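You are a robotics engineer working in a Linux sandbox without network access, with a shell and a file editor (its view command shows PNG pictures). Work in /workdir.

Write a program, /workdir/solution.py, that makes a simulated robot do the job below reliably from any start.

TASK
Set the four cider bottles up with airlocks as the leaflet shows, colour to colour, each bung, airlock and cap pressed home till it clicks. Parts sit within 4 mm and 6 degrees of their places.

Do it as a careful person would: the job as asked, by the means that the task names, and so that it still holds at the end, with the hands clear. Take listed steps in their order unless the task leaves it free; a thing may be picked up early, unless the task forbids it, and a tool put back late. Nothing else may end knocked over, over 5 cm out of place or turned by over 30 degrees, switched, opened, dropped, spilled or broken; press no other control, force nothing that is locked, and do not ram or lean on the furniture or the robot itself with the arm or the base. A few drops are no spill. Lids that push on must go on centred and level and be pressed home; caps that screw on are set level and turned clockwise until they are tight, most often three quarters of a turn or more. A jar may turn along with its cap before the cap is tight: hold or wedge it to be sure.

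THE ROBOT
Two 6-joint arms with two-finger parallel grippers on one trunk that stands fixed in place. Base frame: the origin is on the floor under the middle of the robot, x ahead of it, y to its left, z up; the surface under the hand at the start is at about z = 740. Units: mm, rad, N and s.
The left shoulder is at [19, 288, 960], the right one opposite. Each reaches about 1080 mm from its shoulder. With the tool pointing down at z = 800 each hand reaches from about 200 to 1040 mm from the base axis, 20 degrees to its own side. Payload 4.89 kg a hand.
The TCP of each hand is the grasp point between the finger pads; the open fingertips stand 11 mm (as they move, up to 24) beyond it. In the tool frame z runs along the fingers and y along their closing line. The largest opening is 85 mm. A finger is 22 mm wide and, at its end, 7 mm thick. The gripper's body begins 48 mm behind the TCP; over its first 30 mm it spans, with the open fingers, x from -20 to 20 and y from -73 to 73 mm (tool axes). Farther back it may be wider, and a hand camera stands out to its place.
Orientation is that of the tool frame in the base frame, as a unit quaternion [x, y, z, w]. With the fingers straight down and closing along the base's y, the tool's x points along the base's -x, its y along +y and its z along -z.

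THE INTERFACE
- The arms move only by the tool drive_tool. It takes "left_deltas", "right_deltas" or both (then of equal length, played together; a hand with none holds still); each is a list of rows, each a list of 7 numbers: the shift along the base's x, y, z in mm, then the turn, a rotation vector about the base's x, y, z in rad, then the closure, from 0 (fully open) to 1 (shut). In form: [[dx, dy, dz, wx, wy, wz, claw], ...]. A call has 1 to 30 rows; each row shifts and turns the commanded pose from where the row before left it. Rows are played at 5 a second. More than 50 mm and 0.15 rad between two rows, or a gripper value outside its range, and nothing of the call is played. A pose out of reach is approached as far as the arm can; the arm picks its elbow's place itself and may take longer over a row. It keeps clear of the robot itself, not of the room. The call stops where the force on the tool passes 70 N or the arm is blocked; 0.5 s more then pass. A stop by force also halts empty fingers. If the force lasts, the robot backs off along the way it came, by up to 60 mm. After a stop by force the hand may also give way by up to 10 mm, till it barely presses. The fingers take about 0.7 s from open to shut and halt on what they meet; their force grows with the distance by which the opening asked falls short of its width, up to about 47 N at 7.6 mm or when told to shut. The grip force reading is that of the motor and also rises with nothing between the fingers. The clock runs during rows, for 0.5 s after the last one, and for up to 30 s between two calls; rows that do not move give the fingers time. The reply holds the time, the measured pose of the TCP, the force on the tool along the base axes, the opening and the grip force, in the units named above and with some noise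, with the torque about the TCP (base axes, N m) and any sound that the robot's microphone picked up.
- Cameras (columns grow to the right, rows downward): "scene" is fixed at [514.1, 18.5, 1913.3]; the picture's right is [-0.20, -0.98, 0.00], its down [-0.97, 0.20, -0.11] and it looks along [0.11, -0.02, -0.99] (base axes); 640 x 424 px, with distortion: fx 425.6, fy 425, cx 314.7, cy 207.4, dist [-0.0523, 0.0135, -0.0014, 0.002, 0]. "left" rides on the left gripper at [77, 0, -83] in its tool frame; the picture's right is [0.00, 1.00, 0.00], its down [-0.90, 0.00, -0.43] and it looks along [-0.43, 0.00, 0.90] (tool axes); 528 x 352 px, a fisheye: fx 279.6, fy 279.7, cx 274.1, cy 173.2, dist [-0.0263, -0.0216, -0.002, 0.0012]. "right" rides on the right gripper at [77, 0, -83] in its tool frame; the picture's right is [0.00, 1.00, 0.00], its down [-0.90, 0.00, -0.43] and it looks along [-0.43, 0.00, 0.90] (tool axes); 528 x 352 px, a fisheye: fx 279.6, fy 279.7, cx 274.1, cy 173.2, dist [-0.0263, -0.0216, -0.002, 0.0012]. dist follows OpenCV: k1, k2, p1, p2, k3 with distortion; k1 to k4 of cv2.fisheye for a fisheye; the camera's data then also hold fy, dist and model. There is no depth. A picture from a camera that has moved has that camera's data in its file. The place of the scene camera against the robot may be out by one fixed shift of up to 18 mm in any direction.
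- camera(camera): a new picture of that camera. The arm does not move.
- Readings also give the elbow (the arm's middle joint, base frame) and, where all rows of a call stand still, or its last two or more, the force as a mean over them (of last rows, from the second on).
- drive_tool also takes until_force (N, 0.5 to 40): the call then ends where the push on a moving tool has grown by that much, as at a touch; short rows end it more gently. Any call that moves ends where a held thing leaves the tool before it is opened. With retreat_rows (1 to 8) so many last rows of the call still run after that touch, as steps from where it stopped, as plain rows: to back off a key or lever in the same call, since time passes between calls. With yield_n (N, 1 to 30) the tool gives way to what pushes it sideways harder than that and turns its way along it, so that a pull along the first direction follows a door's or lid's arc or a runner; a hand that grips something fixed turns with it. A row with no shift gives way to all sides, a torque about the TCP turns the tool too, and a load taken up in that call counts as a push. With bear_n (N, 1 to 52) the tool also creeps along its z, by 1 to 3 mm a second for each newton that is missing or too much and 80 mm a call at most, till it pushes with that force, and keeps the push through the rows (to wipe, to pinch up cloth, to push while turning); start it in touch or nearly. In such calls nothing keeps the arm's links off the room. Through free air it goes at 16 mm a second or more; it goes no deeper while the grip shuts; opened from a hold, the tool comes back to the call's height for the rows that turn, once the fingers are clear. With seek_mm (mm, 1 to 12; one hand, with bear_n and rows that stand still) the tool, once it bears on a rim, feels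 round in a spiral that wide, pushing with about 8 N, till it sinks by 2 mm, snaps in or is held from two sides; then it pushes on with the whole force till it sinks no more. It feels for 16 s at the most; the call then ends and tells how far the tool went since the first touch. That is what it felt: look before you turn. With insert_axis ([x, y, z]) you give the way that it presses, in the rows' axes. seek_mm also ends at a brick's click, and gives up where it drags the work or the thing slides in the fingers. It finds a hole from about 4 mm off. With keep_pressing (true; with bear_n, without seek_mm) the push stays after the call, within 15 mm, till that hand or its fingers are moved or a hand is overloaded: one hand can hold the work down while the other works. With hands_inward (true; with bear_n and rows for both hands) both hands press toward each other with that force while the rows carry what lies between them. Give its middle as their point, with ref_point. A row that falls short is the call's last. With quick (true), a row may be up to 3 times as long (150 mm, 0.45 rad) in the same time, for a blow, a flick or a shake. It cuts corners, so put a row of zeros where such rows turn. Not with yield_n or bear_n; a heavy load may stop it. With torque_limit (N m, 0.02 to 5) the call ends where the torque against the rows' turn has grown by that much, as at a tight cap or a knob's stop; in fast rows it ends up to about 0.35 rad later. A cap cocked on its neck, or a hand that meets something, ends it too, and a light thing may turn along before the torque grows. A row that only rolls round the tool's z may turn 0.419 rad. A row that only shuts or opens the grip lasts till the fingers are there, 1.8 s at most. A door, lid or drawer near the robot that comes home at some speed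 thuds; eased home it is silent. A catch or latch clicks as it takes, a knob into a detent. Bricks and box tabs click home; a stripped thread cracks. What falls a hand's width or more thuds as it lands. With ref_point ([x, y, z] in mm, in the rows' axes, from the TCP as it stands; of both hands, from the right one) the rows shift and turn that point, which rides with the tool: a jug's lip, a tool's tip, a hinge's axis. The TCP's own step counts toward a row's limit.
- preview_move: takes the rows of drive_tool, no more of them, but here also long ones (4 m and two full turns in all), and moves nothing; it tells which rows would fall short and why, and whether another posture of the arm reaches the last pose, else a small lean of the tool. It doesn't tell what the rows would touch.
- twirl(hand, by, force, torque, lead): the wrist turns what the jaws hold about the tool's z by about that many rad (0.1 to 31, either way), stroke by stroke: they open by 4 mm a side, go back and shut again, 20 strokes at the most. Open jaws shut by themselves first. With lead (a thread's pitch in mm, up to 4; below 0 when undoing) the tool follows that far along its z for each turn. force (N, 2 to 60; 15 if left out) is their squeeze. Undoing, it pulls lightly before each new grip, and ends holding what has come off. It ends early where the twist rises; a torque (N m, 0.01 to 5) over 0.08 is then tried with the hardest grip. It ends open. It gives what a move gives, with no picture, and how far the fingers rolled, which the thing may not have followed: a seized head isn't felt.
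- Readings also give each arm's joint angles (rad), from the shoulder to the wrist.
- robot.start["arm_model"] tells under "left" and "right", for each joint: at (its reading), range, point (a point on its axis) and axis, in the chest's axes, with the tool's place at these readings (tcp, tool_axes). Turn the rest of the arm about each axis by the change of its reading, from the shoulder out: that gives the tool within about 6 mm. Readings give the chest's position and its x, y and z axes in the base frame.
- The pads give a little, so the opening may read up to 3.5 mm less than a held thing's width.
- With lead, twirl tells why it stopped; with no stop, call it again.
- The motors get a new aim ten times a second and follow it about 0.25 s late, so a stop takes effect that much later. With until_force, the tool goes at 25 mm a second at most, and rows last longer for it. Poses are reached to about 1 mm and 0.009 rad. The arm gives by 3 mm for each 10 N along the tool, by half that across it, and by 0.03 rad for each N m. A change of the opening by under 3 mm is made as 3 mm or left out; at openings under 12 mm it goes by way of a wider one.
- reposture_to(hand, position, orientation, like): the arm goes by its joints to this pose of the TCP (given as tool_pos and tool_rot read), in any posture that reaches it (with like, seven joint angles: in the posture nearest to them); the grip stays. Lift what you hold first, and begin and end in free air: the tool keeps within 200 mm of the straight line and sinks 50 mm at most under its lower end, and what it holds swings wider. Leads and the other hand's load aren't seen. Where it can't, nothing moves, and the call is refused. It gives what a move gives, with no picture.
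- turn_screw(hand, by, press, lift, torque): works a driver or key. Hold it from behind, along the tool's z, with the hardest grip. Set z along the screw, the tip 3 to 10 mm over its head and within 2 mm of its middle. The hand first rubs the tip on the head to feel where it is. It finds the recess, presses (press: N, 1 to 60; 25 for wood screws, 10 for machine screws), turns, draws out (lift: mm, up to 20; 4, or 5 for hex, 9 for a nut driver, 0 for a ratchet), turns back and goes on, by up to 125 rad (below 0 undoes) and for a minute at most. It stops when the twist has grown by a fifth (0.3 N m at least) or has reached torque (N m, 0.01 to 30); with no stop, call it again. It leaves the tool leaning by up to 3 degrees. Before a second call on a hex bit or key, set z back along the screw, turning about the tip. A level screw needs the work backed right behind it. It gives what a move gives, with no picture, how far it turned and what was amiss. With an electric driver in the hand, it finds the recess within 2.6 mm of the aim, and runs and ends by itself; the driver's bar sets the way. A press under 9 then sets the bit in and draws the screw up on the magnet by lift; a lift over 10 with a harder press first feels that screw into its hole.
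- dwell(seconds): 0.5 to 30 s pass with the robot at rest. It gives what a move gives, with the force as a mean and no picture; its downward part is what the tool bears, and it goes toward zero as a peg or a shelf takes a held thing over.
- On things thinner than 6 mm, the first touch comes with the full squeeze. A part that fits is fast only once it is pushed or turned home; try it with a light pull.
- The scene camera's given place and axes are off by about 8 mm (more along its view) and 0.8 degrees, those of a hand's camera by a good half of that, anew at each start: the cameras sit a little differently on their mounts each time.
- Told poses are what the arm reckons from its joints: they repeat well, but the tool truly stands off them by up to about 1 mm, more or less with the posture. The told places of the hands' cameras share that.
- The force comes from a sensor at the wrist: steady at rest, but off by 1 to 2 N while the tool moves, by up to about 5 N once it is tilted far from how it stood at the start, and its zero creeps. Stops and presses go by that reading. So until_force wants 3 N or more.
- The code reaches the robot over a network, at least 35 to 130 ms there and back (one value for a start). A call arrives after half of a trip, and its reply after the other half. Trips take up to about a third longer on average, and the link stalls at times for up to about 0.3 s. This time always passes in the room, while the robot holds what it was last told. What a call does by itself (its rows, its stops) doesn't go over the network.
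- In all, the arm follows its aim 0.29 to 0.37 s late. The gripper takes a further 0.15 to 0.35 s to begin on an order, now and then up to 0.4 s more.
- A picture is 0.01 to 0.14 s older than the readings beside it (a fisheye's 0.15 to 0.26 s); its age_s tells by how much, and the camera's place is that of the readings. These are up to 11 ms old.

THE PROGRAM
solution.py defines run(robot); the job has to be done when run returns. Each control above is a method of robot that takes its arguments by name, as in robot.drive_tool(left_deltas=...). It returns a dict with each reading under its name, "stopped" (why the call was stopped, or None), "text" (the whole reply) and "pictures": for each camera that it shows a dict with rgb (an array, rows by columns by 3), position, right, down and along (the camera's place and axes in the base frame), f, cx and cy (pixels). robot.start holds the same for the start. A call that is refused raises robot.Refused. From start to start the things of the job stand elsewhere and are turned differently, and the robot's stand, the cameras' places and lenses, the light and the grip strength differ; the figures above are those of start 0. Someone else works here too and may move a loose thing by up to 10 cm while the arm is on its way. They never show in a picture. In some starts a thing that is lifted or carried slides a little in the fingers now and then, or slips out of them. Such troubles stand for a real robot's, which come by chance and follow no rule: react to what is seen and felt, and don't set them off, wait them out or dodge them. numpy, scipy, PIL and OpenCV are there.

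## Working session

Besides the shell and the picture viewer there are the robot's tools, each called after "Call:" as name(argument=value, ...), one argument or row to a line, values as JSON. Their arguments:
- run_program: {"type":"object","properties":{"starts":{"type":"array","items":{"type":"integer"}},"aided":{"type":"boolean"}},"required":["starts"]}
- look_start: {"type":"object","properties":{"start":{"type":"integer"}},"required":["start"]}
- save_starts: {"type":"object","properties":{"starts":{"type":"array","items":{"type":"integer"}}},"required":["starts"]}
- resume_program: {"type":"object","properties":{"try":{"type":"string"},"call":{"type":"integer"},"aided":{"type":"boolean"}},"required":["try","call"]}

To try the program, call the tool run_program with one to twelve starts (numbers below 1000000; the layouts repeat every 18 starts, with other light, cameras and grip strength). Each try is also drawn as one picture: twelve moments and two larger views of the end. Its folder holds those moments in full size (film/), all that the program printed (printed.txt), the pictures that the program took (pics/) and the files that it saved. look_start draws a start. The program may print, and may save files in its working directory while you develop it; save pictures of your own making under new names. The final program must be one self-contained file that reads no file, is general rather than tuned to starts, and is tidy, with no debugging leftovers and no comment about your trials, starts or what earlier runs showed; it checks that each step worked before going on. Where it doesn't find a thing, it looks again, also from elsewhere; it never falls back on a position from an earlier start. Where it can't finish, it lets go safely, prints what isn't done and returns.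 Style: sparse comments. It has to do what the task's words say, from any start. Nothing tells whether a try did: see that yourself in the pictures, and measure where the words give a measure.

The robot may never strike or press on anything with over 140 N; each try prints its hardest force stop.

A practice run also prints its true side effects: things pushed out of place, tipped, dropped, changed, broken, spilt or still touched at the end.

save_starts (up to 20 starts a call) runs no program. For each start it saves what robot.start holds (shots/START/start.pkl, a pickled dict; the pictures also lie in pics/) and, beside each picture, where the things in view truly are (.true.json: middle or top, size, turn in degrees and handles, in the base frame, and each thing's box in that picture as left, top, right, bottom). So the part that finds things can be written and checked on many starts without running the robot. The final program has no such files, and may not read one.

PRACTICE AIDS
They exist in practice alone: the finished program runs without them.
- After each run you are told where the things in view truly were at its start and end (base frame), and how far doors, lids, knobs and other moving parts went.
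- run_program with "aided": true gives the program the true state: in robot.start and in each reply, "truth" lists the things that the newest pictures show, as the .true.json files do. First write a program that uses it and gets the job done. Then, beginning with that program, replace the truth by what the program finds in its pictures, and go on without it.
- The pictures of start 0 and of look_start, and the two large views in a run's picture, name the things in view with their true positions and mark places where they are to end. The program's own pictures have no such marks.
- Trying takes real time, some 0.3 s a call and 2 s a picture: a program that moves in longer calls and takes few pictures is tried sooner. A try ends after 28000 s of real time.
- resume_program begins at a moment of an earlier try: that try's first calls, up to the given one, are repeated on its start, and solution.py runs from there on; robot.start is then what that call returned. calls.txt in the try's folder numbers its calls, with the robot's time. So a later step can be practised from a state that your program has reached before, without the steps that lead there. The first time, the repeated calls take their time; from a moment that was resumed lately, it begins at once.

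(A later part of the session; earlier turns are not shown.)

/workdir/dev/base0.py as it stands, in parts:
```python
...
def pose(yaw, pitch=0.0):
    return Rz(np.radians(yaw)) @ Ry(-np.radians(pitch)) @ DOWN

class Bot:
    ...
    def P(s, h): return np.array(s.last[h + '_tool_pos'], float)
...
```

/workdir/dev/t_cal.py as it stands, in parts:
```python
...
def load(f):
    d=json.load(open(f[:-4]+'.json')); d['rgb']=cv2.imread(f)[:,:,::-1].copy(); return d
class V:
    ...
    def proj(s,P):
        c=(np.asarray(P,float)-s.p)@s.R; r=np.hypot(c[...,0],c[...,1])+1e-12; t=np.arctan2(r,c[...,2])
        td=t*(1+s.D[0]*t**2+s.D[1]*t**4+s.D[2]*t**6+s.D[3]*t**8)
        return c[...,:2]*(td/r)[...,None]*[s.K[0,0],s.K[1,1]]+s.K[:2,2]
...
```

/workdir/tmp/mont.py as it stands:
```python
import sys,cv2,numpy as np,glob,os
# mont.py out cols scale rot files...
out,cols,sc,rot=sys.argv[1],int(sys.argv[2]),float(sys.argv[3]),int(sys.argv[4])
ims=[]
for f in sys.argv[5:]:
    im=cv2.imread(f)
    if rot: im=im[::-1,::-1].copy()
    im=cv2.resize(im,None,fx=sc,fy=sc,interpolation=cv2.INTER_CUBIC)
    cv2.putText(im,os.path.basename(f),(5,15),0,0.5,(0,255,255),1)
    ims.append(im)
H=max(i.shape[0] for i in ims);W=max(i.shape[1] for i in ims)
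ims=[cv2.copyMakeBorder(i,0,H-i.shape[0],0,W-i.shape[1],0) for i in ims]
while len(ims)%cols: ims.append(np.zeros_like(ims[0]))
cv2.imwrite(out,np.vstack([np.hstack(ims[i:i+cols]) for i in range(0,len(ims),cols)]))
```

```bash
cd /workdir && cat > dev/t_dim.py <<'E'
from t_cal import *
M={h:np.load(f'tmp/m_0_{h}.npy') for h in ('left','right')}
def view(n,h): return V(load(f'runs/003_start0/pics/{n:03d}_{h}.png'),M[h])
def rect(v,o,ex,ey,xr,yr,s=8,g=10):
    X,Y=np.meshgrid(np.arange(xr[0],xr[1],1/s),np.arange(yr[1],yr[0],-1/s))
    uv=v.proj(np.array(o)+X[...,None]*np.array(ex)+Y[...,None]*np.array(ey)).astype(np.float32)
    im=cv2.remap(v.rgb[:,:,::-1].copy(),uv[...,0],uv[...,1],cv2.INTER_CUBIC)
    for x in range(-400,400,g):
        for y in range(-400,400,g):
            cv2.circle(im,(int((x-xr[0])*s),int((yr[1]-y)*s)),2 if x==0 or y==0 else 1,(255,0,255) if x==0 or y==0 else (0,0,0),-1)
    return im
def side(v,o,ax,xr,yr,s=8):
    ax=np.array(ax,float); e=np.cross(np.array(o)-v.p,ax); e/=np.linalg.norm(e); print('cam',v.p.round(),np.linalg.norm(np.cross(np.array(o)-v.p,ax)).round(),((v.p-o)@ax).round()); return rect(v,o,e,ax,xr,yr,s)
def row(ims):
    H=max(i.shape[0] for i in ims); return np.hstack([cv2.copyMakeBorder(i,H-i.shape[0],0,0,4,0) for i in ims])
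def col(ims):
    W=max(i.shape[1] for i in ims); return np.vstack([cv2.copyMakeBorder(i,0,4,0,W-i.shape[1],0) for i in ims])
if __name__=='__main__':
  Z=[0,0,1]
  a=np.radians(88); ax=[-np.cos(a),-np.sin(a),0]
  r1=row([side(view(41,'left'),[707,529,740],Z,(-40,40),(-25,140),5),side(view(57,'right'),[612,-150,757],ax,(-25,25),(-50,50)),side(view(60,'right'),[612,-150,757],ax,(-25,25),(-50,50)),
   col([side(view(49,'left'),[669,395,740],Z,(-25,25),(-10,35)),side(view(49,'left'),[567,308,740],Z,(-25,25),(-10,45))])])
  r2=row([rect(view(31,'left'),[805,0,776],[0,-1,0],[1,0,0],(-180,180),(-60,60),3),rect(view(44,'left'),[669,395,766],[0,-1,0],[1,0,0],(-25,25),(-25,25),8)])
  r3=row([rect(view(69,'right'),[805,-320,770],[0,-1,0],[1,0,0],(-150,150),(-50,60),3),rect(view(64,'right'),np.array([612,-150,757])+39*np.array(ax),np.cross(Z,ax),Z,(-25,25),(-22,22),8)])
  cv2.imwrite('tmp/a.png',col([r1,r2,r3]))
E
python3 dev/t_dim.py
```

```text
cam [510. 531. 871.] 197.0 131.0
cam [ 537. -147.  896.] 158.0 -0.0
cam [ 454. -177.  831.] 173.0 33.0
cam [401. 331. 832.] 275.0 92.0
cam [401. 331. 832.] 167.0 92.0
```

View /workdir/tmp/a.png

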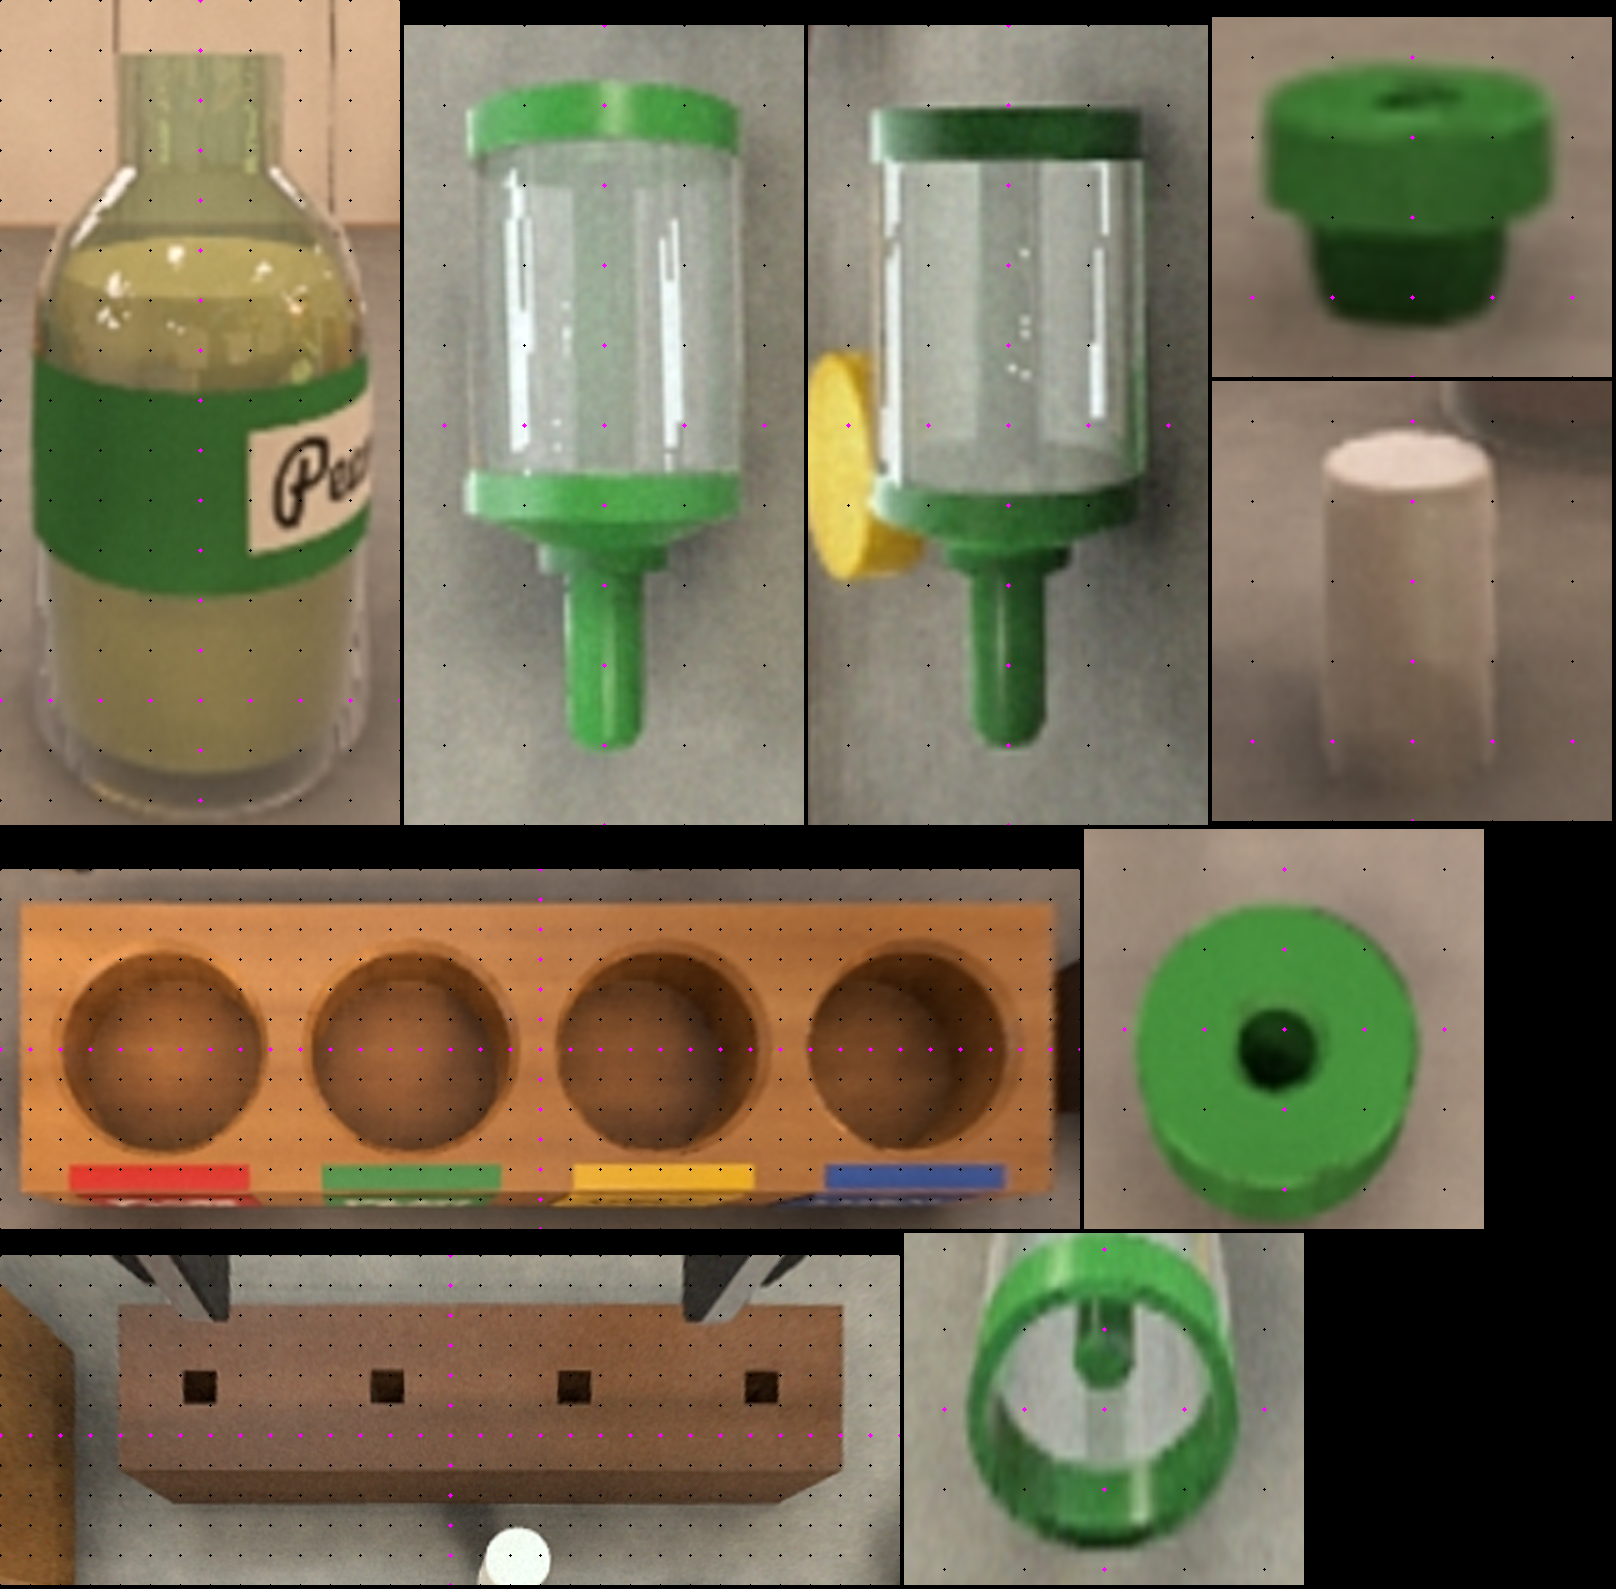

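```bash
cd /workdir
cat dev/base0.py > solution.py; cat >> solution.py <<'E'
LOG = open('log.txt', 'w')
def run(robot):
    b = Bot(robot)
    def rep(tag, h):
        r = b.last
        extra = [l for l in r['text'].split('\n') if not l.startswith(('t:', 'left_', 'right_', 'chest', 'left joints', 'right joints'))]
        print(tag, r['t'], b.P(h), 'F', r[h + '_contact_force'], 'T', r[h + '_ft_torque'], 'w', r[h + '_width'], r[h + '_finger_force'], r['stopped'] or '', extra or '', file=LOG, flush=True)
    def go(h, p=None, R=None, claw=None, tag='go', **kw):
        b.go(h, p, R, claw, show=False, **kw); rep(tag, h)
    def rel(h, d, n=1, tag='rel', still=0, **kw):
        b.last = robot.drive_tool(**{h + '_deltas': [[*d, 0, 0, 0, b.claw[h]]] * n + [[0, 0, 0, 0, 0, 0, b.claw[h]]] * still}, **kw); rep(tag, h)
    def grip(h, c):
        b.claw[h] = c; rel(h, [0, 0, 0], tag='grip')
    def pic(h): robot.camera(camera=h)
    L, R = 'left', 'right'
    go(R, [420, -560, 1100])
    go(L, [580, 450, 950]); go(L, [580, 450, 775])
    for i in range(4): rel(L, [0.3, 0, 0])
    for i in range(3): rel(L, [0, 0, 0])
    for i in range(3): rel(L, [0, -1, 0])
    for c in (0, 0.25, 0.5, 0.7, 1):
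        grip(L, c); pic(L); rel(L, [0, 0, -2], 20, until_force=4, tag='touch'); rel(L, [0, 0, 0], 2); go(L, [580, 450, 772])
    grip(L, 0.3)
    go(L, [580, 450, 950]); go(L, [692, 251, 950]); pic(L); go(L, [692, 251, 872]); pic(L); grip(L, 1); pic(L)
    go(L, [692, 251, 950]); rel(L, [0, 0, 0], 3); go(L, [805, 126, 950], pose(60)); pic(L); go(L, [805, 126, 915])
    rel(L, [0, 0, -3], 20, until_force=6, tag='bottle down'); rel(L, [0, 0, 0], 2); grip(L, 0.3)
    go(L, [805, 126, 940]); pic(L); go(L, [757, 350, 940], pose(-45)); go(L, [757, 350, 820]); pic(L); go(L, [757, 350, 778.5]); pic(L); grip(L, 1); pic(L)
    go(L, [757, 350, 950]); pic(L); go(L, [805, 126, 950], pose(0)); pic(L); go(L, [805, 126, 915]); pic(L)
    rel(L, [0, 0, -1.5], 20, until_force=4, tag='bung down'); pic(L)
    for i in range(14):
        rel(L, [0, 0, -1.5], tag='bung')
        if b.last[L + '_contact_force'][2] > 48: break
    pic(L); rel(L, [0, 0, 0.3 * b.last[L + '_contact_force'][2]]); grip(L, 0.3); go(L, [805, 126, 950]); pic(L)
    go(L, [450, 560, 1100])
    a = np.radians(72); d = np.array([np.cos(a), np.sin(a), 0])
    Rg = pose(72 - 180, -45); g = np.array([706, -230, 757]) - 14 * d
    grip(R, 0.3)
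    go(R, g - 150 * Rg[:, 2] + [0, 0, 50], Rg); pic(R); go(R, g - 70 * Rg[:, 2]); pic(R); go(R, g - 15 * Rg[:, 2]); pic(R); grip(R, 1); pic(R)
    go(R, b.P(R) + [0, 0, 250]); pic(R)
    Ri = pose(30, 45); g = np.array([805, 126, 748 + 142 + 53])
    go(R, [700, -100, 1020], pose(-40, 0))
    go(R, g - 15 * Ri[:, 2] + [0, 0, 40], Ri); pic(R); go(R, g - 15 * Ri[:, 2] + [0, 0, 12], Ri); pic(R)
E
```

```text
(no output)
```

Call:
run_program(
  starts=[0],
)

```text
start 0: the program ran to its end; ended at 124 s after 107 calls; force stops 0; side effects: ca lock red is still touched; picture: runs/005_start0/film.png
truly, at the start (base frame, mm): bottle stand middle [805.0, 0.0, 758.0], turned -90.0 degrees; red label bottle middle [692.0, 251.0, 805.0], turned 142.0 degrees; white float middle [601.0, -17.0, 758.0], turned -101.0 degrees; green label bottle middle [707.0, 529.0, 805.0], turned -41.0 degrees; white float middle [567.0, 308.0, 758.0], turned 171.0 degrees; yellow label bottle middle [902.0, 245.0, 805.0], turned 31.0 degrees; white float middle [923.0, -78.0, 758.0], turned 22.0 degrees; blue label bottle middle [658.0, 51.0, 805.0], turned -92.0 degrees; white float middle [762.0, -342.0, 758.0], turned -23.0 degrees; red bung middle [757.0, 350.0, 753.0], turned -112.0 degrees; red airlock middle [706.0, -230.0, 757.0], turned 72.0 degrees; red dust cap middle [709.0, -31.0, 746.0], turned 98.0 degrees; green bung middle [669.0, 395.0, 753.0], turned 150.0 degrees; green airlock middle [612.0, -150.0, 757.0], turned 88.0 degrees; green dust cap middle [596.0, -388.0, 746.0], turned -29.0 degrees; yellow bung middle [709.0, 150.0, 753.0], turned 16.0 degrees
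truly, at the end (base frame, mm): bottle stand middle [805.0, 0.0, 758.0], turned -90.0 degrees; red label bottle middle [805.0, 126.0, 817.0], turned -158.0 degrees; white float middle [601.0, -17.0, 758.0], turned -101.0 degrees; green label bottle middle [707.0, 529.0, 805.0], turned -41.0 degrees; white float middle [567.0, 308.0, 758.0], turned 171.0 degrees; yellow label bottle middle [902.0, 245.0, 805.0], turned 31.0 degrees; white float middle [923.0, -78.0, 758.0], turned 22.0 degrees; blue label bottle middle [658.0, 51.0, 805.0], turned -92.0 degrees; white float middle [762.0, -342.0, 758.0], turned -23.0 degrees; red bung middle [805.0, 126.0, 881.0], turned -70.0 degrees; red airlock middle [805.0, 126.0, 941.0], turned -149.0 degrees; red dust cap middle [709.0, -31.0, 746.0], turned 98.0 degrees; green bung middle [669.0, 395.0, 753.0], turned 150.0 degrees; green airlock middle [612.0, -150.0, 757.0], turned 88.0 degrees; green dust cap middle [596.0, -388.0, 746.0], turned -29.0 degrees; yellow bung middle [709.0, 150.0, 753.0], turned 16.0 degrees
```

```bash
cd /workdir && ls runs/005_start0; cat runs/005_start0/log.txt | tr -s ' '; ls runs/005_start0/pics/*.png | xargs -n1 basename | tr '\n' ' '
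```

```text
calls.txt
film
film.png
log.txt
pics
printed.txt
solution.py
go 2.6 [ 419.7 -560.1 1099.7] F [-0.1, 0.0, -0.5] T [0.01, -0.01, -0.01] w 85.3 0.0 
go 5.2 [579.5 450.4 950.2] F [0.9, -0.1, 0.1] T [0.02, 0.11, -0.01] w 85.3 0.0 
go 7.0 [579.9 450. 775.4] F [1.2, 0.7, 0.1] T [-0.1, 0.2, -0.01] w 85.3 0.0 
rel 7.9 [579.8 450. 775.2] F [1.2, 0.7, -0.1] T [-0.1, 0.2, -0.01] w 85.3 0.1 
rel 8.8 [581.2 449.7 775.3] F [0.9, 0.8, -0.4] T [-0.11, 0.14, -0.04] w 85.3 0.2 
rel 9.7 [581.2 449.7 775.3] F [1.1, 0.7, -0.6] T [-0.11, 0.16, -0.04] w 85.3 0.2 
rel 10.6 [581.2 449.7 775.3] F [1.1, 0.7, -0.7] T [-0.11, 0.16, -0.03] w 85.3 0.0 
rel 11.5 [581.2 449.7 775.3] F [1.0, 0.9, -0.5] T [-0.13, 0.15, -0.03] w 85.3 0.1 
rel 12.4 [581.2 449.7 775.3] F [1.1, 0.7, -0.5] T [-0.11, 0.17, -0.04] w 85.3 0.0 
rel 13.3 [581.2 449.7 775.3] F [0.8, 0.8, -0.6] T [-0.12, 0.12, -0.04] w 85.3 0.1 
rel 14.2 [580.8 448.6 775. ] F [1.2, 0.7, -0.5] T [-0.1, 0.18, -0.02] w 85.3 0.0 
rel 15.2 [581.8 447.5 775. ] F [0.8, 0.9, 0.0] T [-0.14, 0.13, -0.01] w 85.3 0.0 
rel 16.1 [581.4 446.4 775. ] F [0.9, 1.0, 0.0] T [-0.16, 0.14, -0.02] w 85.3 0.0 
grip 17.0 [581.5 446.4 775.1] F [0.8, 0.9, -0.1] T [-0.15, 0.13, -0.02] w 85.3 0.0 
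touch 20.6 [581.2 446.4 750.6] F [1.0, 1.0, 0.2] T [-0.12, 0.15, 0.0] w 85.3 0.1 stopped in row 14 (left hand): the force on the tool changed by as much as was asked; the commanded pose now lies on the row's line, as far along as the tool got ["stopped in row 14 (left hand): the force on the tool changed by as much as was asked; the commanded pose now lies on the row's line, as far along as the tool got"]
rel 21.7 [581.2 446.4 750.6] F [0.9, 0.8, 0.4] T [-0.09, 0.16, -0.01] w 85.3 0.2 
go 22.6 [579.6 450.3 771.9] F [0.5, 0.6, -0.7] T [-0.09, 0.08, -0.01] w 85.3 0.2 
grip 23.9 [579.6 450.2 772.1] F [0.6, 0.6, -0.7] T [-0.09, 0.09, -0.01] w 64.5 0.1 
touch 26.8 [580.2 450.2 757.6] F [0.3, 0.0, -0.3] T [-0.02, 0.03, 0.0] w 64.5 0.0 stopped in row 9 (left hand): the force on the tool changed by as much as was asked; the commanded pose now lies on the row's line, as far along as the tool got ["stopped in row 9 (left hand): the force on the tool changed by as much as was asked; the commanded pose now lies on the row's line, as far along as the tool got"]
rel 27.9 [580.2 450.2 757.6] F [0.4, 0.1, -0.2] T [-0.01, 0.05, 0.01] w 64.5 0.0 
go 28.8 [579.9 450.5 771.6] F [0.7, 1.1, -0.9] T [-0.15, 0.1, -0.01] w 64.5 0.0 
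grip 30.1 [579.9 450.4 771.7] F [0.7, 1.2, -0.9] T [-0.18, 0.1, 0.0] w 42.4 0.2 
touch 32.4 [579.8 450.2 762. ] F [-0.1, 0.2, -0.2] T [-0.02, -0.01, -0.02] w 42.4 0.0 stopped in row 7 (left hand): the force on the tool changed by as much as was asked; the commanded pose now lies on the row's line, as far along as the tool got ["stopped in row 7 (left hand): the force on the tool changed by as much as was asked; the commanded pose now lies on the row's line, as far along as the tool got"]
rel 33.5 [579.8 450.2 762. ] F [-0.2, 0.3, -0.5] T [-0.02, -0.03, -0.01] w 42.4 0.0 
go 34.4 [579.6 450.1 771.8] F [0.2, 0.2, -0.5] T [-0.05, 0.02, -0.03] w 42.4 0.0 
grip 35.7 [579.6 450.1 772. ] F [0.1, 0.1, -0.4] T [-0.05, 0.0, -0.01] w 25.1 0.0 
touch 37.7 [579.5 450.3 763.5] F [0.5, 0.5, 0.4] T [-0.09, 0.09, 0.0] w 25.1 0.0 stopped in row 6 (left hand): the force on the tool changed by as much as was asked; the commanded pose now lies on the row's line, as far along as the tool got ["stopped in row 6 (left hand): the force on the tool changed by as much as was asked; the commanded pose now lies on the row's line, as far along as the tool got"]
rel 38.8 [579.5 450.3 763.5] F [0.8, 0.7, -0.3] T [-0.11, 0.11, 0.0] w 25.1 0.2 
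go 39.7 [581.1 450.1 772.4] F [1.0, 0.7, -0.4] T [-0.1, 0.14, 0.0] w 25.1 0.0 
grip 41.1 [581. 450. 772.4] F [0.8, 0.7, -0.3] T [-0.1, 0.12, 0.0] w 0.0 33.6 
touch 43.1 [580.5 450. 763.6] F [1.4, 0.8, 0.2] T [-0.13, 0.21, 0.01] w 0.0 34.3 stopped in row 6 (left hand): the force on the tool changed by as much as was asked; the commanded pose now lies on the row's line, as far along as the tool got ["stopped in row 6 (left hand): the force on the tool changed by as much as was asked; the commanded pose now lies on the row's line, as far along as the tool got"]
rel 44.2 [580.6 450.1 763.6] F [1.1, 0.7, 0.2] T [-0.12, 0.21, 0.01] w 0.0 34.1 
go 45.1 [580.3 449.8 772.4] F [0.9, 0.6, -0.9] T [-0.07, 0.13, -0.02] w 0.0 34.0 
grip 46.8 [579.8 449.8 772.4] F [0.1, 0.0, -1.1] T [0.0, 0.03, -0.02] w 59.9 0.0 
go 48.5 [579.5 449.8 949.2] F [0.4, 0.3, -1.4] T [-0.05, 0.04, 0.0] w 59.9 0.1 
go 50.4 [693. 250.6 949.7] F [-0.4, 1.2, -0.2] T [-0.17, -0.06, -0.01] w 59.9 0.0 
go 51.6 [692.1 251. 872.5] F [0.2, 0.4, 0.4] T [-0.05, 0.04, 0.03] w 59.9 0.0 
grip 53.9 [692. 251.1 872.6] F [0.6, 0.7, -0.3] T [0.02, 0.14, 0.01] w 33.5 47.4 
go 55.1 [692.1 251.2 949.6] F [0.7, 0.6, -5.3] T [-0.07, 0.09, -0.01] w 33.5 46.5 
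rel 56.4 [692.1 251.1 949.8] F [0.7, 0.3, -4.9] T [-0.03, 0.11, 0.0] w 33.5 47.2 
go 59.0 [803.9 125.9 950.1] F [0.4, 0.6, -4.5] T [-0.09, 0.07, -0.02] w 33.5 47.0 
go 60.1 [805.7 125.9 914.6] F [0.0, 0.6, -4.7] T [-0.08, 0.03, -0.03] w 33.5 46.6 
bottle down 63.4 [805.6 126.5 884.1] F [0.5, 0.6, -2.5] T [-0.08, 0.12, 0.0] w 33.5 46.1 stopped in row 13 (left hand): the force on the tool changed by as much as was asked; the commanded pose now lies on the row's line, as far along as the tool got ["stopped in row 13 (left hand): the force on the tool changed by as much as was asked; the commanded pose now lies on the row's line, as far along as the tool got"]
rel 64.5 [805.6 126.5 884.1] F [0.2, 0.6, -3.2] T [-0.07, 0.07, -0.01] w 33.5 46.7 
grip 65.8 [805.7 126.5 884.2] F [0.4, 0.2, -0.1] T [-0.02, 0.06, 0.0] w 59.9 0.2 
go 66.9 [804.1 126.6 939.9] F [0.4, 0.0, -0.5] T [0.01, 0.05, -0.02] w 59.9 0.1 
go 70.7 [758. 349.7 940.3] F [0.0, 0.1, -0.3] T [0.0, 0.01, -0.02] w 59.9 0.1 
go 72.2 [757.2 349.6 819.6] F [0.2, 0.5, -1.3] T [-0.04, 0.03, 0.0] w 59.9 0.0 
go 73.5 [757.1 350. 777.9] F [0.8, 0.8, -0.1] T [-0.11, 0.13, 0.0] w 59.9 0.1 
grip 75.2 [757.3 350. 779. ] F [1.3, 0.7, 2.2] T [-0.1, 0.12, 0.0] w 25.9 46.5 
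go 77.0 [756.3 350.3 949.8] F [-0.3, 0.7, -0.5] T [-0.09, -0.06, -0.02] w 25.9 46.7 
go 79.3 [805.9 125.4 949.6] F [0.1, 0.4, -0.2] T [-0.07, 0.05, 0.0] w 25.9 46.4 
go 80.4 [805. 127.1 914.5] F [1.3, 0.9, 0.0] T [-0.14, 0.03, -0.02] w 32.1 47.5 
bung down 82.8 [805.5 126.8 907.5] F [1.5, -0.4, 1.0] T [-0.04, 0.05, -0.01] w 34.3 47.1 stopped in row 8 (left hand): the force on the tool changed by as much as was asked; the commanded pose now lies on the row's line, as far along as the tool got ["stopped in row 8 (left hand): the force on the tool changed by as much as was asked; the commanded pose now lies on the row's line, as far along as the tool got"]
bung 83.8 [804.8 127. 907.7] F [2.3, -0.4, 3.2] T [-0.03, 0.04, 0.0] w 34.3 47.9 
bung 84.7 [805.3 126.8 907.5] F [2.4, -0.6, 6.8] T [-0.02, 0.04, 0.0] w 34.3 46.2 
bung 85.7 [805. 126.8 907.5] F [2.5, -0.6, 8.1] T [0.01, 0.03, 0.0] w 34.3 46.9 
bung 86.6 [805.2 126.8 907.4] F [2.7, -0.5, 11.5] T [-0.01, 0.05, 0.0] w 34.3 47.1 
bung 87.5 [805.3 126.7 907.4] F [2.1, -0.3, 13.7] T [0.01, 0.08, 0.0] w 34.3 46.7 
bung 88.4 [805.6 126.6 907.4] F [1.2, -0.1, 17.1] T [0.03, 0.13, -0.01] w 34.3 47.2 
bung 89.3 [805.6 126.6 907.3] F [0.8, 0.1, 19.0] T [0.01, 0.14, -0.01] w 34.3 46.5 
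bung 90.2 [805.7 126.5 907.3] F [0.2, 0.2, 22.6] T [0.03, 0.16, 0.01] w 34.3 46.5 
bung 91.1 [805.8 126.4 907.3] F [-0.2, 0.2, 24.2] T [0.04, 0.14, 0.0] w 34.3 47.2 
bung 92.0 [806. 126.3 907.2] F [-1.0, 0.5, 28.2] T [0.03, 0.13, 0.0] w 34.3 46.6 
bung 92.9 [805.9 126.5 907.1] F [1.3, -1.4, 29.0] T [-0.03, 0.11, 0.0] w 34.3 46.8 
bung 93.8 [806. 126.2 906.3] F [-0.6, 0.7, 29.1] T [0.02, 0.2, 0.02] w 34.3 46.5 ['heard: snap']
bung 94.8 [806. 126.2 906.2] F [-1.6, 1.2, 32.4] T [0.04, 0.24, 0.05] w 34.3 46.8 
bung 95.7 [805.8 126.2 906.2] F [1.0, 0.4, 34.1] T [0.04, 0.19, 0.07] w 34.3 47.2 
rel 96.7 [805.8 126.3 906.2] F [3.1, -0.4, 16.5] T [0.02, -0.02, 0.04] w 34.3 46.7 
grip 99.0 [805.9 126.2 906.2] F [0.8, 0.2, -0.6] T [0.01, 0.11, -0.01] w 59.1 0.1 
go 100.2 [804. 126.9 940.5] F [-0.2, 0.7, 0.0] T [-0.11, -0.03, -0.01] w 59.1 0.0 
go 104.0 [ 449.4 560.4 1099.7] F [0.3, -0.1, -0.3] T [0.03, 0.03, -0.04] w 59.1 0.0 
grip 105.5 [ 420.2 -560. 1099.6] F [-0.1, -0.4, 0.3] T [0.06, -0.01, -0.02] w 59.1 0.0 
go 109.4 [ 667.4 -343.4 912.1] F [0.2, -1.8, 4.5] T [-0.17, 0.12, 0.02] w 59.1 0.0 
go 110.9 [ 686.9 -290.9 807.1] F [0.3, -0.8, 5.2] T [-0.34, 0.16, 0.0] w 59.1 0.0 
go 112.1 [ 698.1 -253.7 767.2] F [0.2, -0.8, 4.4] T [-0.25, 0.13, -0.01] w 59.1 0.1 
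grip 113.8 [ 698.3 -253.9 767.4] F [0.6, -0.5, 4.6] T [-0.27, 0.14, -0.01] w 34.0 46.9 
go 116.0 [ 697.9 -253.5 1017.5] F [0.1, -0.8, 4.1] T [-0.23, 0.13, -0.01] w 34.0 46.6 
go 119.0 [ 700.6 -99.7 1019.9] F [0.0, -0.2, -0.1] T [0.04, -0.01, -0.02] w 34.0 47.0 
go 122.8 [796.3 120.4 992.1] F [0.1, -1.8, 3.5] T [0.07, 0.3, 0.11] w 34.0 46.4 
go 123.9 [795.9 120.2 966.2] F [0.5, -1.6, 3.4] T [0.05, 0.34, 0.12] w 34.0 47.1 
000_left.png 000_right.png 000_scene.png 018_left.png 024_left.png 030_left.png 036_left.png 042_left.png 051_left.png 053_left.png 056_left.png 061_left.png 068_left.png 072_left.png 074_left.png 076_left.png 079_left.png 081_left.png 083_left.png 086_left.png 103_left.png 108_left.png 113_right.png 115_right.png 118_right.png 120_right.png 122_right.png 126_right.png 128_right.png 
```

```bash
cd /workdir && P=runs/005_start0/pics; python3 tmp/mont.py tmp/a.png 3 1 1 $P/0{56,61,74,76,79,83,86}_left.png $P/108_left.png $P/1{15,20,26,28}_right.png
```

```text
(no output)
```

View /workdir/tmp/a.png

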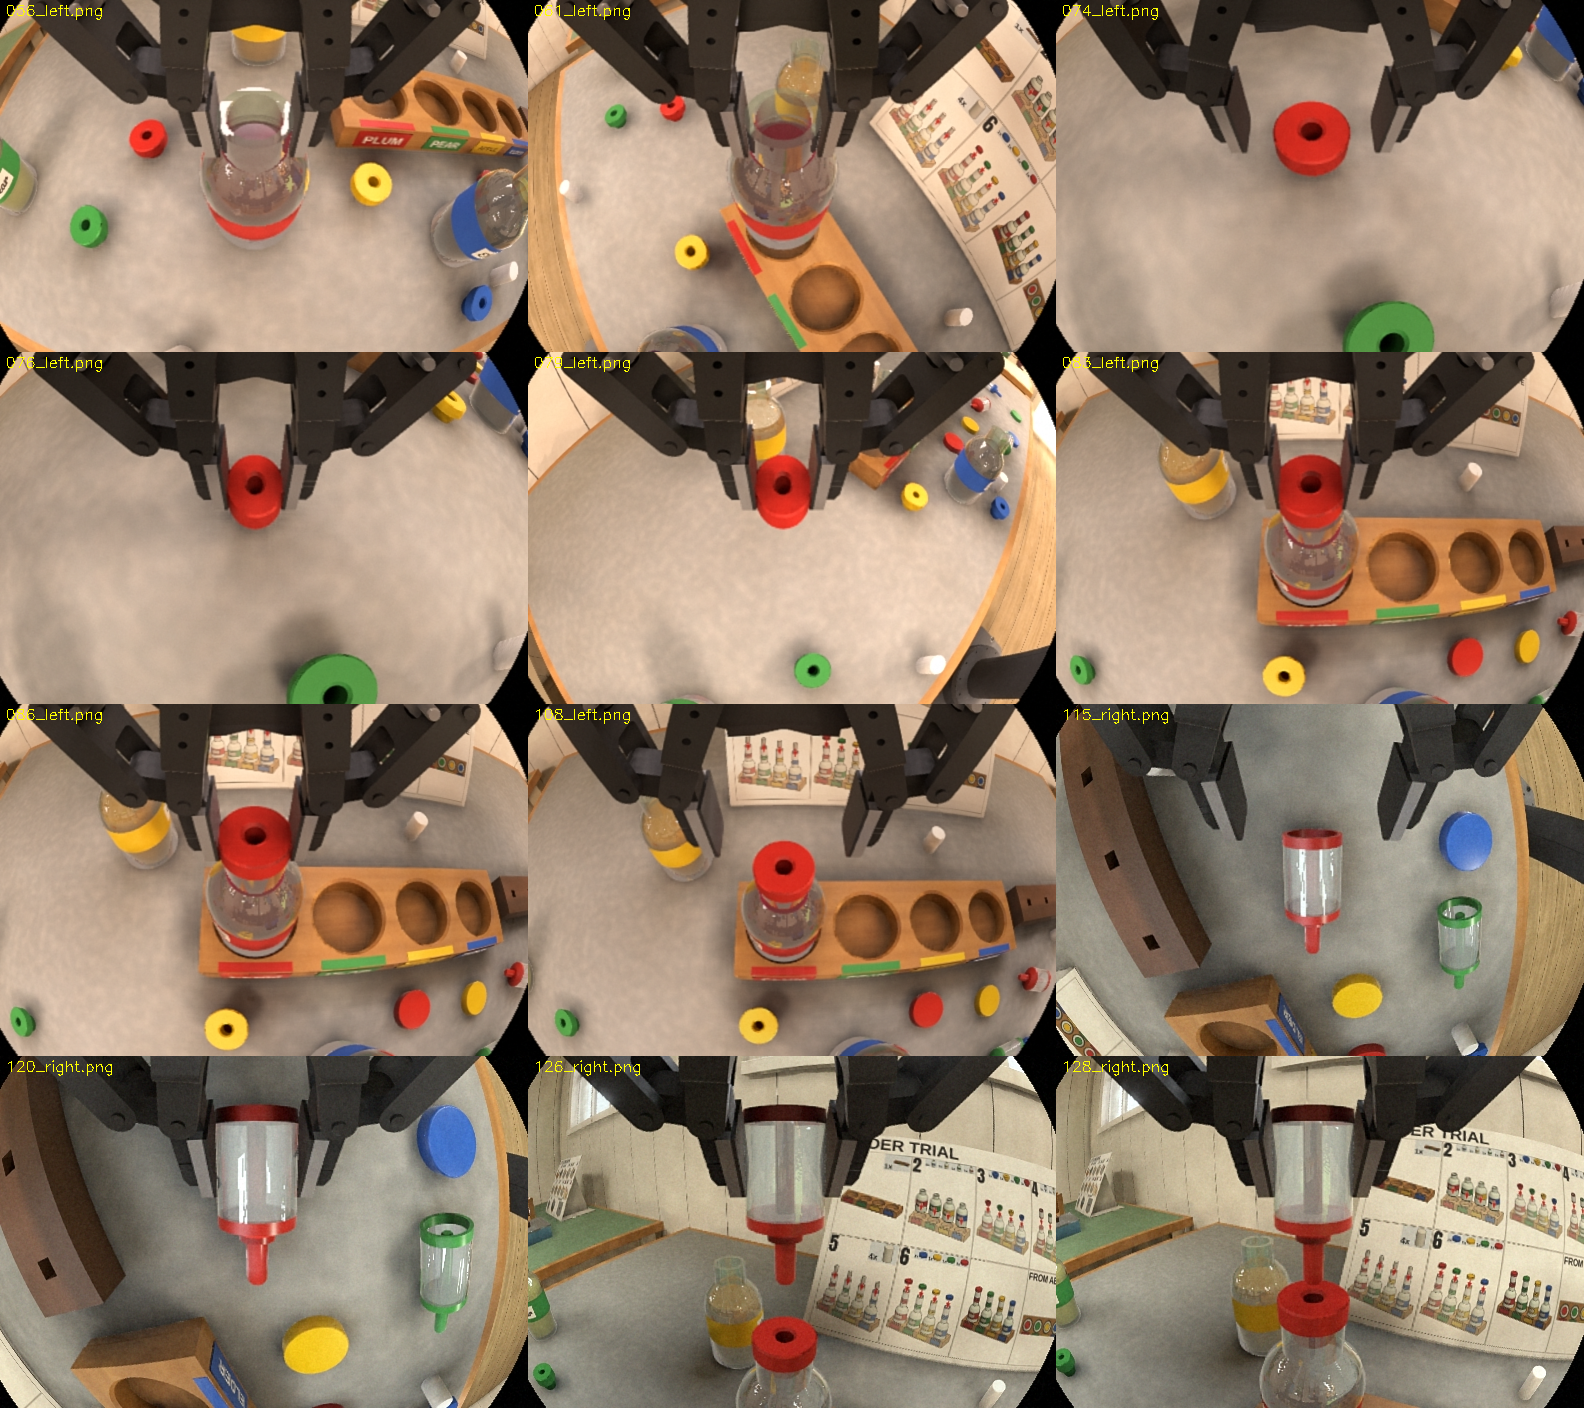

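```bash
cd /workdir
cat > dev/exp_head.py <<'E'
LOG = open('log.txt', 'w')
def run(robot):
    b = Bot(robot)
    def rep(tag, h):
        r = b.last
        extra = [l[:200] for l in r['text'].split('\n') if not l.startswith(('t:', 'left_', 'right_', 'chest', 'left joints', 'right joints', 'stopped in'))]
        print(tag, r['t'], b.P(h), 'F', r[h + '_contact_force'], 'w', r[h + '_width'], r[h + '_finger_force'], (r['stopped'] or '')[:70], extra or '', file=LOG, flush=True)
    def go(h, p=None, R=None, claw=None, tag=None, **kw):
        b.go(h, p, R, claw, show=False, **kw)
        if tag: rep(tag, h)
    def rel(h, d, n=1, tag='rel', still=0, **kw):
        b.last = robot.drive_tool(**{h + '_deltas': [[*map(float, d), 0, 0, 0, b.claw[h]]] * n + [[0, 0, 0, 0, 0, 0, b.claw[h]]] * still}, **kw)
        if tag: rep(tag, h)
    def grip(h, c):
        b.claw[h] = c; rel(h, [0, 0, 0], tag='grip')
    def pic(h): robot.camera(camera=h)
    L, R = 'left', 'right'
E
cat dev/base0.py dev/exp_head.py > solution.py; cat >> solution.py <<'E'
    b.claw[L] = 0.3
    p0 = b.P(R); ex = np.array([np.cos(.5236), np.sin(.5236), 0]); ey = np.array([-ex[1], ex[0], 0])
    for e, n in ((ey, 'y'), (ex, 'x')):
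        for o in (1.5, 2.5, 3.5):
            go(R, p0 + o * e, tag=f'off {n} {o}'); rel(R, [0, 0, -2], 12, until_force=6, tag='  down'); go(R, [*b.P(R)[:2], p0[2]])
    go(R, p0); pic(R)
    rel(R, [0, 0, -2], 20, until_force=6, tag='down'); pic(R)
    for i in range(12):
        rel(R, [0, 0, -2.5], tag='lock')
        if 'heard' in b.last['text'] or b.last[R + '_contact_force'][2] > 52: break
    print(list(b.last), file=LOG)
    pic(R); grip(R, 0.3); rel(R, -40 * b.R(R)[:, 2], 2); pic(R)
    go(R, [700, -200, 1040], pose(0)); go(R, [762, -342, 850]); pic(R); go(R, [762, -342, 776 + 10]); grip(R, 0.8); pic(R)
    go(R, [762, -342, 900]); go(R, [600, -250, 900]); go(R, [600, -250, 796]); rel(R, [0, 0, -2], 10, until_force=4, tag='set'); grip(R, 0.3)
    go(R, [600, -250, 900]); go(R, [420, -560, 1100])
    go(L, [567, 308, 950]); go(L, [567, 308, 830]); pic(L); go(L, [567, 308, 776 + 12]); grip(L, 1); pic(L)
    go(L, [567, 308, 1040]); go(L, [805, 126, 1030]); pic(L); go(L, [805, 126, 1005]); pic(L)
    rel(L, [0, 0, -2], 20, until_force=4, tag='float down'); pic(L); rel(L, [0, 0, 1]); grip(L, 0.6); go(L, [805, 126, 1020]); pic(L)
    grip(L, 0.25); go(L, [709, -31, 1020], pose(-60)); go(L, [709, -31, 820]); pic(L); go(L, [709, -31, 764]); grip(L, 0.56); pic(L); grip(L, 1); pic(L)
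    go(L, [709, -31, 1020], tag='up'); go(L, [805, 126, 1020], pose(0), tag='over'); pic(L); go(L, [805, 126, 985], tag='near'); pic(L)
    for o in (3.5, 2.5, 1.5):
        go(L, [805, 126 + o, 980], tag=f'off {o}'); rel(L, [0, 0, -2], 12, until_force=5, tag='  down'); go(L, [*b.P(L)[:2], 980])
    go(L, [805, 126, 980]); rel(L, [0, 0, -2], 12, until_force=5, tag='down')
    for i in range(12):
        rel(L, [0, 0, -2.5], tag='cap')
        if 'heard' in b.last['text'] or b.last[L + '_contact_force'][2] > 52: break
    grip(L, 0.25); go(L, [805, 126, 1020]); pic(L); go(L, [740, 126, 990], pose(0, 40)); pic(L)
E
```

```text
(no output)
```

Call:
resume_program(
  try="005_start0",
  call=107,
)

```text
start 0: the program ran to its end; ended at 257 s after 103 calls; force stops 0; side effects: none; picture: runs/006_start0/film.png
truly, at the start (base frame, mm): bottle stand middle [805.0, 0.0, 758.0], turned -90.0 degrees; red label bottle middle [692.0, 251.0, 805.0], turned 142.0 degrees; white float middle [601.0, -17.0, 758.0], turned -101.0 degrees; green label bottle middle [707.0, 529.0, 805.0], turned -41.0 degrees; white float middle [567.0, 308.0, 758.0], turned 171.0 degrees; yellow label bottle middle [902.0, 245.0, 805.0], turned 31.0 degrees; white float middle [923.0, -78.0, 758.0], turned 22.0 degrees; blue label bottle middle [658.0, 51.0, 805.0], turned -92.0 degrees; white float middle [762.0, -342.0, 758.0], turned -23.0 degrees; red bung middle [757.0, 350.0, 753.0], turned -112.0 degrees; red airlock middle [706.0, -230.0, 757.0], turned 72.0 degrees; red dust cap middle [709.0, -31.0, 746.0], turned 98.0 degrees; green bung middle [669.0, 395.0, 753.0], turned 150.0 degrees; green airlock middle [612.0, -150.0, 757.0], turned 88.0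 degrees; green dust cap middle [596.0, -388.0, 746.0], turned -29.0 degrees; yellow bung middle [709.0, 150.0, 753.0], turned 16.0 degrees
truly, at the end (base frame, mm): bottle stand middle [805.0, 0.0, 758.0], turned -90.0 degrees; red label bottle middle [805.0, 126.0, 817.0], turned -159.0 degrees; white float middle [601.0, -17.0, 758.0], turned -101.0 degrees; green label bottle middle [707.0, 529.0, 805.0], turned -41.0 degrees; white float middle [804.0, 124.0, 930.0], turned 176.0 degrees; yellow label bottle middle [902.0, 245.0, 805.0], turned 31.0 degrees; white float middle [923.0, -78.0, 758.0], turned 22.0 degrees; blue label bottle middle [659.0, 51.0, 805.0], turned -92.0 degrees; white float middle [682.0, -353.0, 758.0], turned -21.0 degrees; red bung middle [805.0, 126.0, 881.0], turned -72.0 degrees; red airlock middle [805.0, 126.0, 911.0], turned -151.0 degrees; red dust cap middle [709.0, -31.0, 746.0], turned 98.0 degrees; green bung middle [669.0, 395.0, 753.0], turned 150.0 degrees; green airlock middle [612.0, -150.0, 757.0], turned 88.0 degrees; green dust cap middle [596.0, -388.0, 746.0], turned -29.0 degrees; yellow bung middle [709.0, 150.0, 753.0], turned 16.0 degrees
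```

```bash
cd /workdir && cat runs/006_start0/log.txt | tr -s ' ' | sed 's/stopped in row \([0-9]*\) ([a-z]* hand): the force on the tool change.*/STOP\1/' ; ls runs/006_start0/pics/*.png | xargs -n1 basename | tr '\n' ' '
```

```text
off y 1.5 125.8 [795.2 121.3 966.8] F [0.4, -1.8, 3.4] w 34.0 46.7 
 down 128.9 [794.8 121.7 943.2] F [1.4, -2.3, 4.1] w 34.0 46.3 
off y 2.5 130.7 [794. 122.3 965. ] F [-0.2, -1.7, 3.7] w 34.0 47.2 
 down 132.9 [794.2 121.8 956.5] F [1.7, -1.8, 4.7] w 34.0 46.9 STOP8
off y 3.5 134.8 [794.1 123.3 966.7] F [0.5, -1.4, 3.1] w 34.0 46.5 
 down 136.9 [794. 123.4 957.6] F [0.9, -1.7, 4.9] w 34.0 47.2 STOP7
off x 1.5 138.8 [796.9 120.6 966.4] F [1.0, -1.8, 3.6] w 34.0 46.7 
 down 141.9 [797. 120.8 942.4] F [-0.1, -2.1, 3.8] w 34.0 47.0 
off x 2.5 143.7 [798. 121.6 965.1] F [0.7, -2.6, 3.3] w 34.0 46.4 
 down 146.0 [797.7 121.5 956.2] F [-0.5, -2.4, 4.7] w 34.0 47.0 STOP8
off x 3.5 147.8 [799.2 122.3 966. ] F [0.4, -1.5, 3.4] w 34.0 47.1 
 down 149.9 [798.7 122.2 957.3] F [0.4, -2.2, 4.6] w 34.0 46.6 STOP7
down 156.1 [796.1 120.4 937.1] F [1.1, -1.8, 5.0] w 34.0 46.6 STOP18
lock 157.3 [796. 120.4 937. ] F [1.1, -1.9, 8.7] w 34.0 47.1 
lock 158.2 [795.9 120.4 936.9] F [0.8, -2.2, 11.4] w 34.0 46.8 
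lock 159.2 [795.9 120.4 936.8] F [1.1, -2.1, 14.3] w 34.0 47.2 
lock 160.2 [795.8 120.3 936.5] F [0.6, -2.6, 19.0] w 34.0 46.8 
lock 161.1 [796. 120.3 935.7] F [1.4, -2.6, 22.9] w 34.0 47.1 ['heard: snap']
['stopped', 'text', 't', 'left_tool_pos', 'left_tool_rot', 'left_contact_force', 'left_ft_torque', 'left_width', 'left_finger_force', 'left_joint angles', 'left_elbow', 'right_tool_pos', 'right_tool_rot', 'right_contact_force', 'right_ft_torque', 'right_width', 'right_finger_force', 'right_joint angles', 'right_elbow', "right joints allow a turn about the tool's z of", 'chest position', 'chest axes', 'heard', 'pictures']
grip 163.6 [795.9 120.2 935.8] F [0.7, -2.1, 3.7] w 59.7 0.0 
rel 164.7 [747.2 91.2 979. ] F [1.2, -1.7, 3.2] w 59.7 0.0 
grip 173.8 [ 761.9 -342. 786.4] F [0.0, -0.3, 0.1] w 17.6 0.1 
set 181.8 [ 599.8 -249.7 776.3] F [-0.4, 0.2, 0.3] w 17.6 0.0 
grip 183.3 [ 599.9 -249.7 776.3] F [-0.2, -0.1, 0.1] w 59.9 0.0 
grip 194.5 [566.7 307.8 787.6] F [-0.5, 0.5, -0.2] w 20.8 47.0 
float down 204.6 [804.4 125.9 973.9] F [0.1, 0.2, -0.2] w 20.8 46.7 STOP18
rel 205.6 [804.5 125.8 974.9] F [-0.2, -0.1, -1.0] w 20.8 47.6 
grip 206.9 [804.5 125.8 974.9] F [-0.3, -0.1, -1.0] w 34.3 0.0 
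grip 209.7 [ 804.5 125.9 1020. ] F [-0.5, 0.1, -0.8] w 63.7 0.1 
grip 217.3 [709.1 -29.5 780.5] F [-2.5, 4.4, 33.4] w 37.5 0.0 
grip 218.9 [709.7 -30. 780.5] F [-2.8, 3.8, 33.4] w 0.0 37.8 
up 221.0 [ 708.5 -31.7 1003.2] F [-0.1, -0.3, -1.3] w 0.0 37.6 
over 223.5 [ 804.9 125.4 1020.7] F [-0.7, -0.1, -0.2] w 0.0 38.1 
near 224.6 [805.1 126.2 985. ] F [-0.3, 0.1, -0.1] w 0.0 38.3 
off 3.5 225.6 [804.5 129.8 980.2] F [0.2, 0.2, -0.4] w 0.0 37.9 
 down 227.7 [805.2 129.5 971.7] F [0.1, 0.4, 0.4] w 0.0 36.9 STOP7
off 2.5 229.5 [804.9 128.6 979.7] F [-0.4, 0.6, -1.1] w 0.0 38.1 
 down 231.7 [805.1 128.3 971.7] F [-0.1, 0.8, 0.4] w 0.0 36.7 STOP8
off 1.5 233.5 [804.6 127.6 980.1] F [-0.3, 0.5, -1.3] w 0.0 37.5 
 down 235.6 [804.7 127.4 971.6] F [-0.6, 0.6, 0.1] w 0.0 36.4 STOP7
down 239.4 [805.2 125.6 971.7] F [-0.1, -0.4, 1.2] w 0.0 36.9 STOP7
cap 240.3 [805.2 125.5 971.6] F [-0.4, -0.4, 5.7] w 0.0 36.7 
cap 241.2 [805.2 125.5 971.5] F [-0.6, -0.3, 9.2] w 0.0 37.1 
cap 242.2 [805.3 125.4 971.4] F [-1.0, 0.0, 13.1] w 0.0 36.7 
cap 243.1 [805.3 125.4 971.3] F [-0.9, 0.4, 17.7] w 0.0 36.8 
cap 244.0 [804.9 125.4 971.2] F [0.1, 0.2, 21.1] w 0.0 37.1 
cap 244.9 [805.2 125.3 971.2] F [-1.3, 0.8, 24.9] w 0.0 37.2 
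cap 245.8 [805.4 125.1 971.3] F [-1.3, -0.4, 30.1] w 0.0 36.6 
cap 246.7 [805.3 125.1 971.2] F [-1.4, -0.4, 34.6] w 0.0 36.6 
cap 247.6 [805.3 124.9 971.3] F [-1.5, 0.5, 38.0] w 0.0 36.7 
cap 248.5 [805.5 125. 971.2] F [-2.3, 0.1, 43.1] w 0.0 37.1 
cap 249.5 [805.7 125. 971.2] F [-2.9, 0.0, 46.5] w 0.0 37.2 
cap 250.4 [805.8 124.7 971.2] F [-3.1, 1.2, 50.3] w 0.0 37.2 
grip 253.3 [806.9 124.8 971.6] F [0.3, 0.9, -0.2] w 64.0 0.0 
129_right.png 153_right.png 155_right.png 162_right.png 165_right.png 169_right.png 172_right.png 184_left.png 187_left.png 191_left.png 193_left.png 195_left.png 199_left.png 204_left.png 207_left.png 209_left.png 213_left.png 215_left.png 243_left.png 245_left.png 
```

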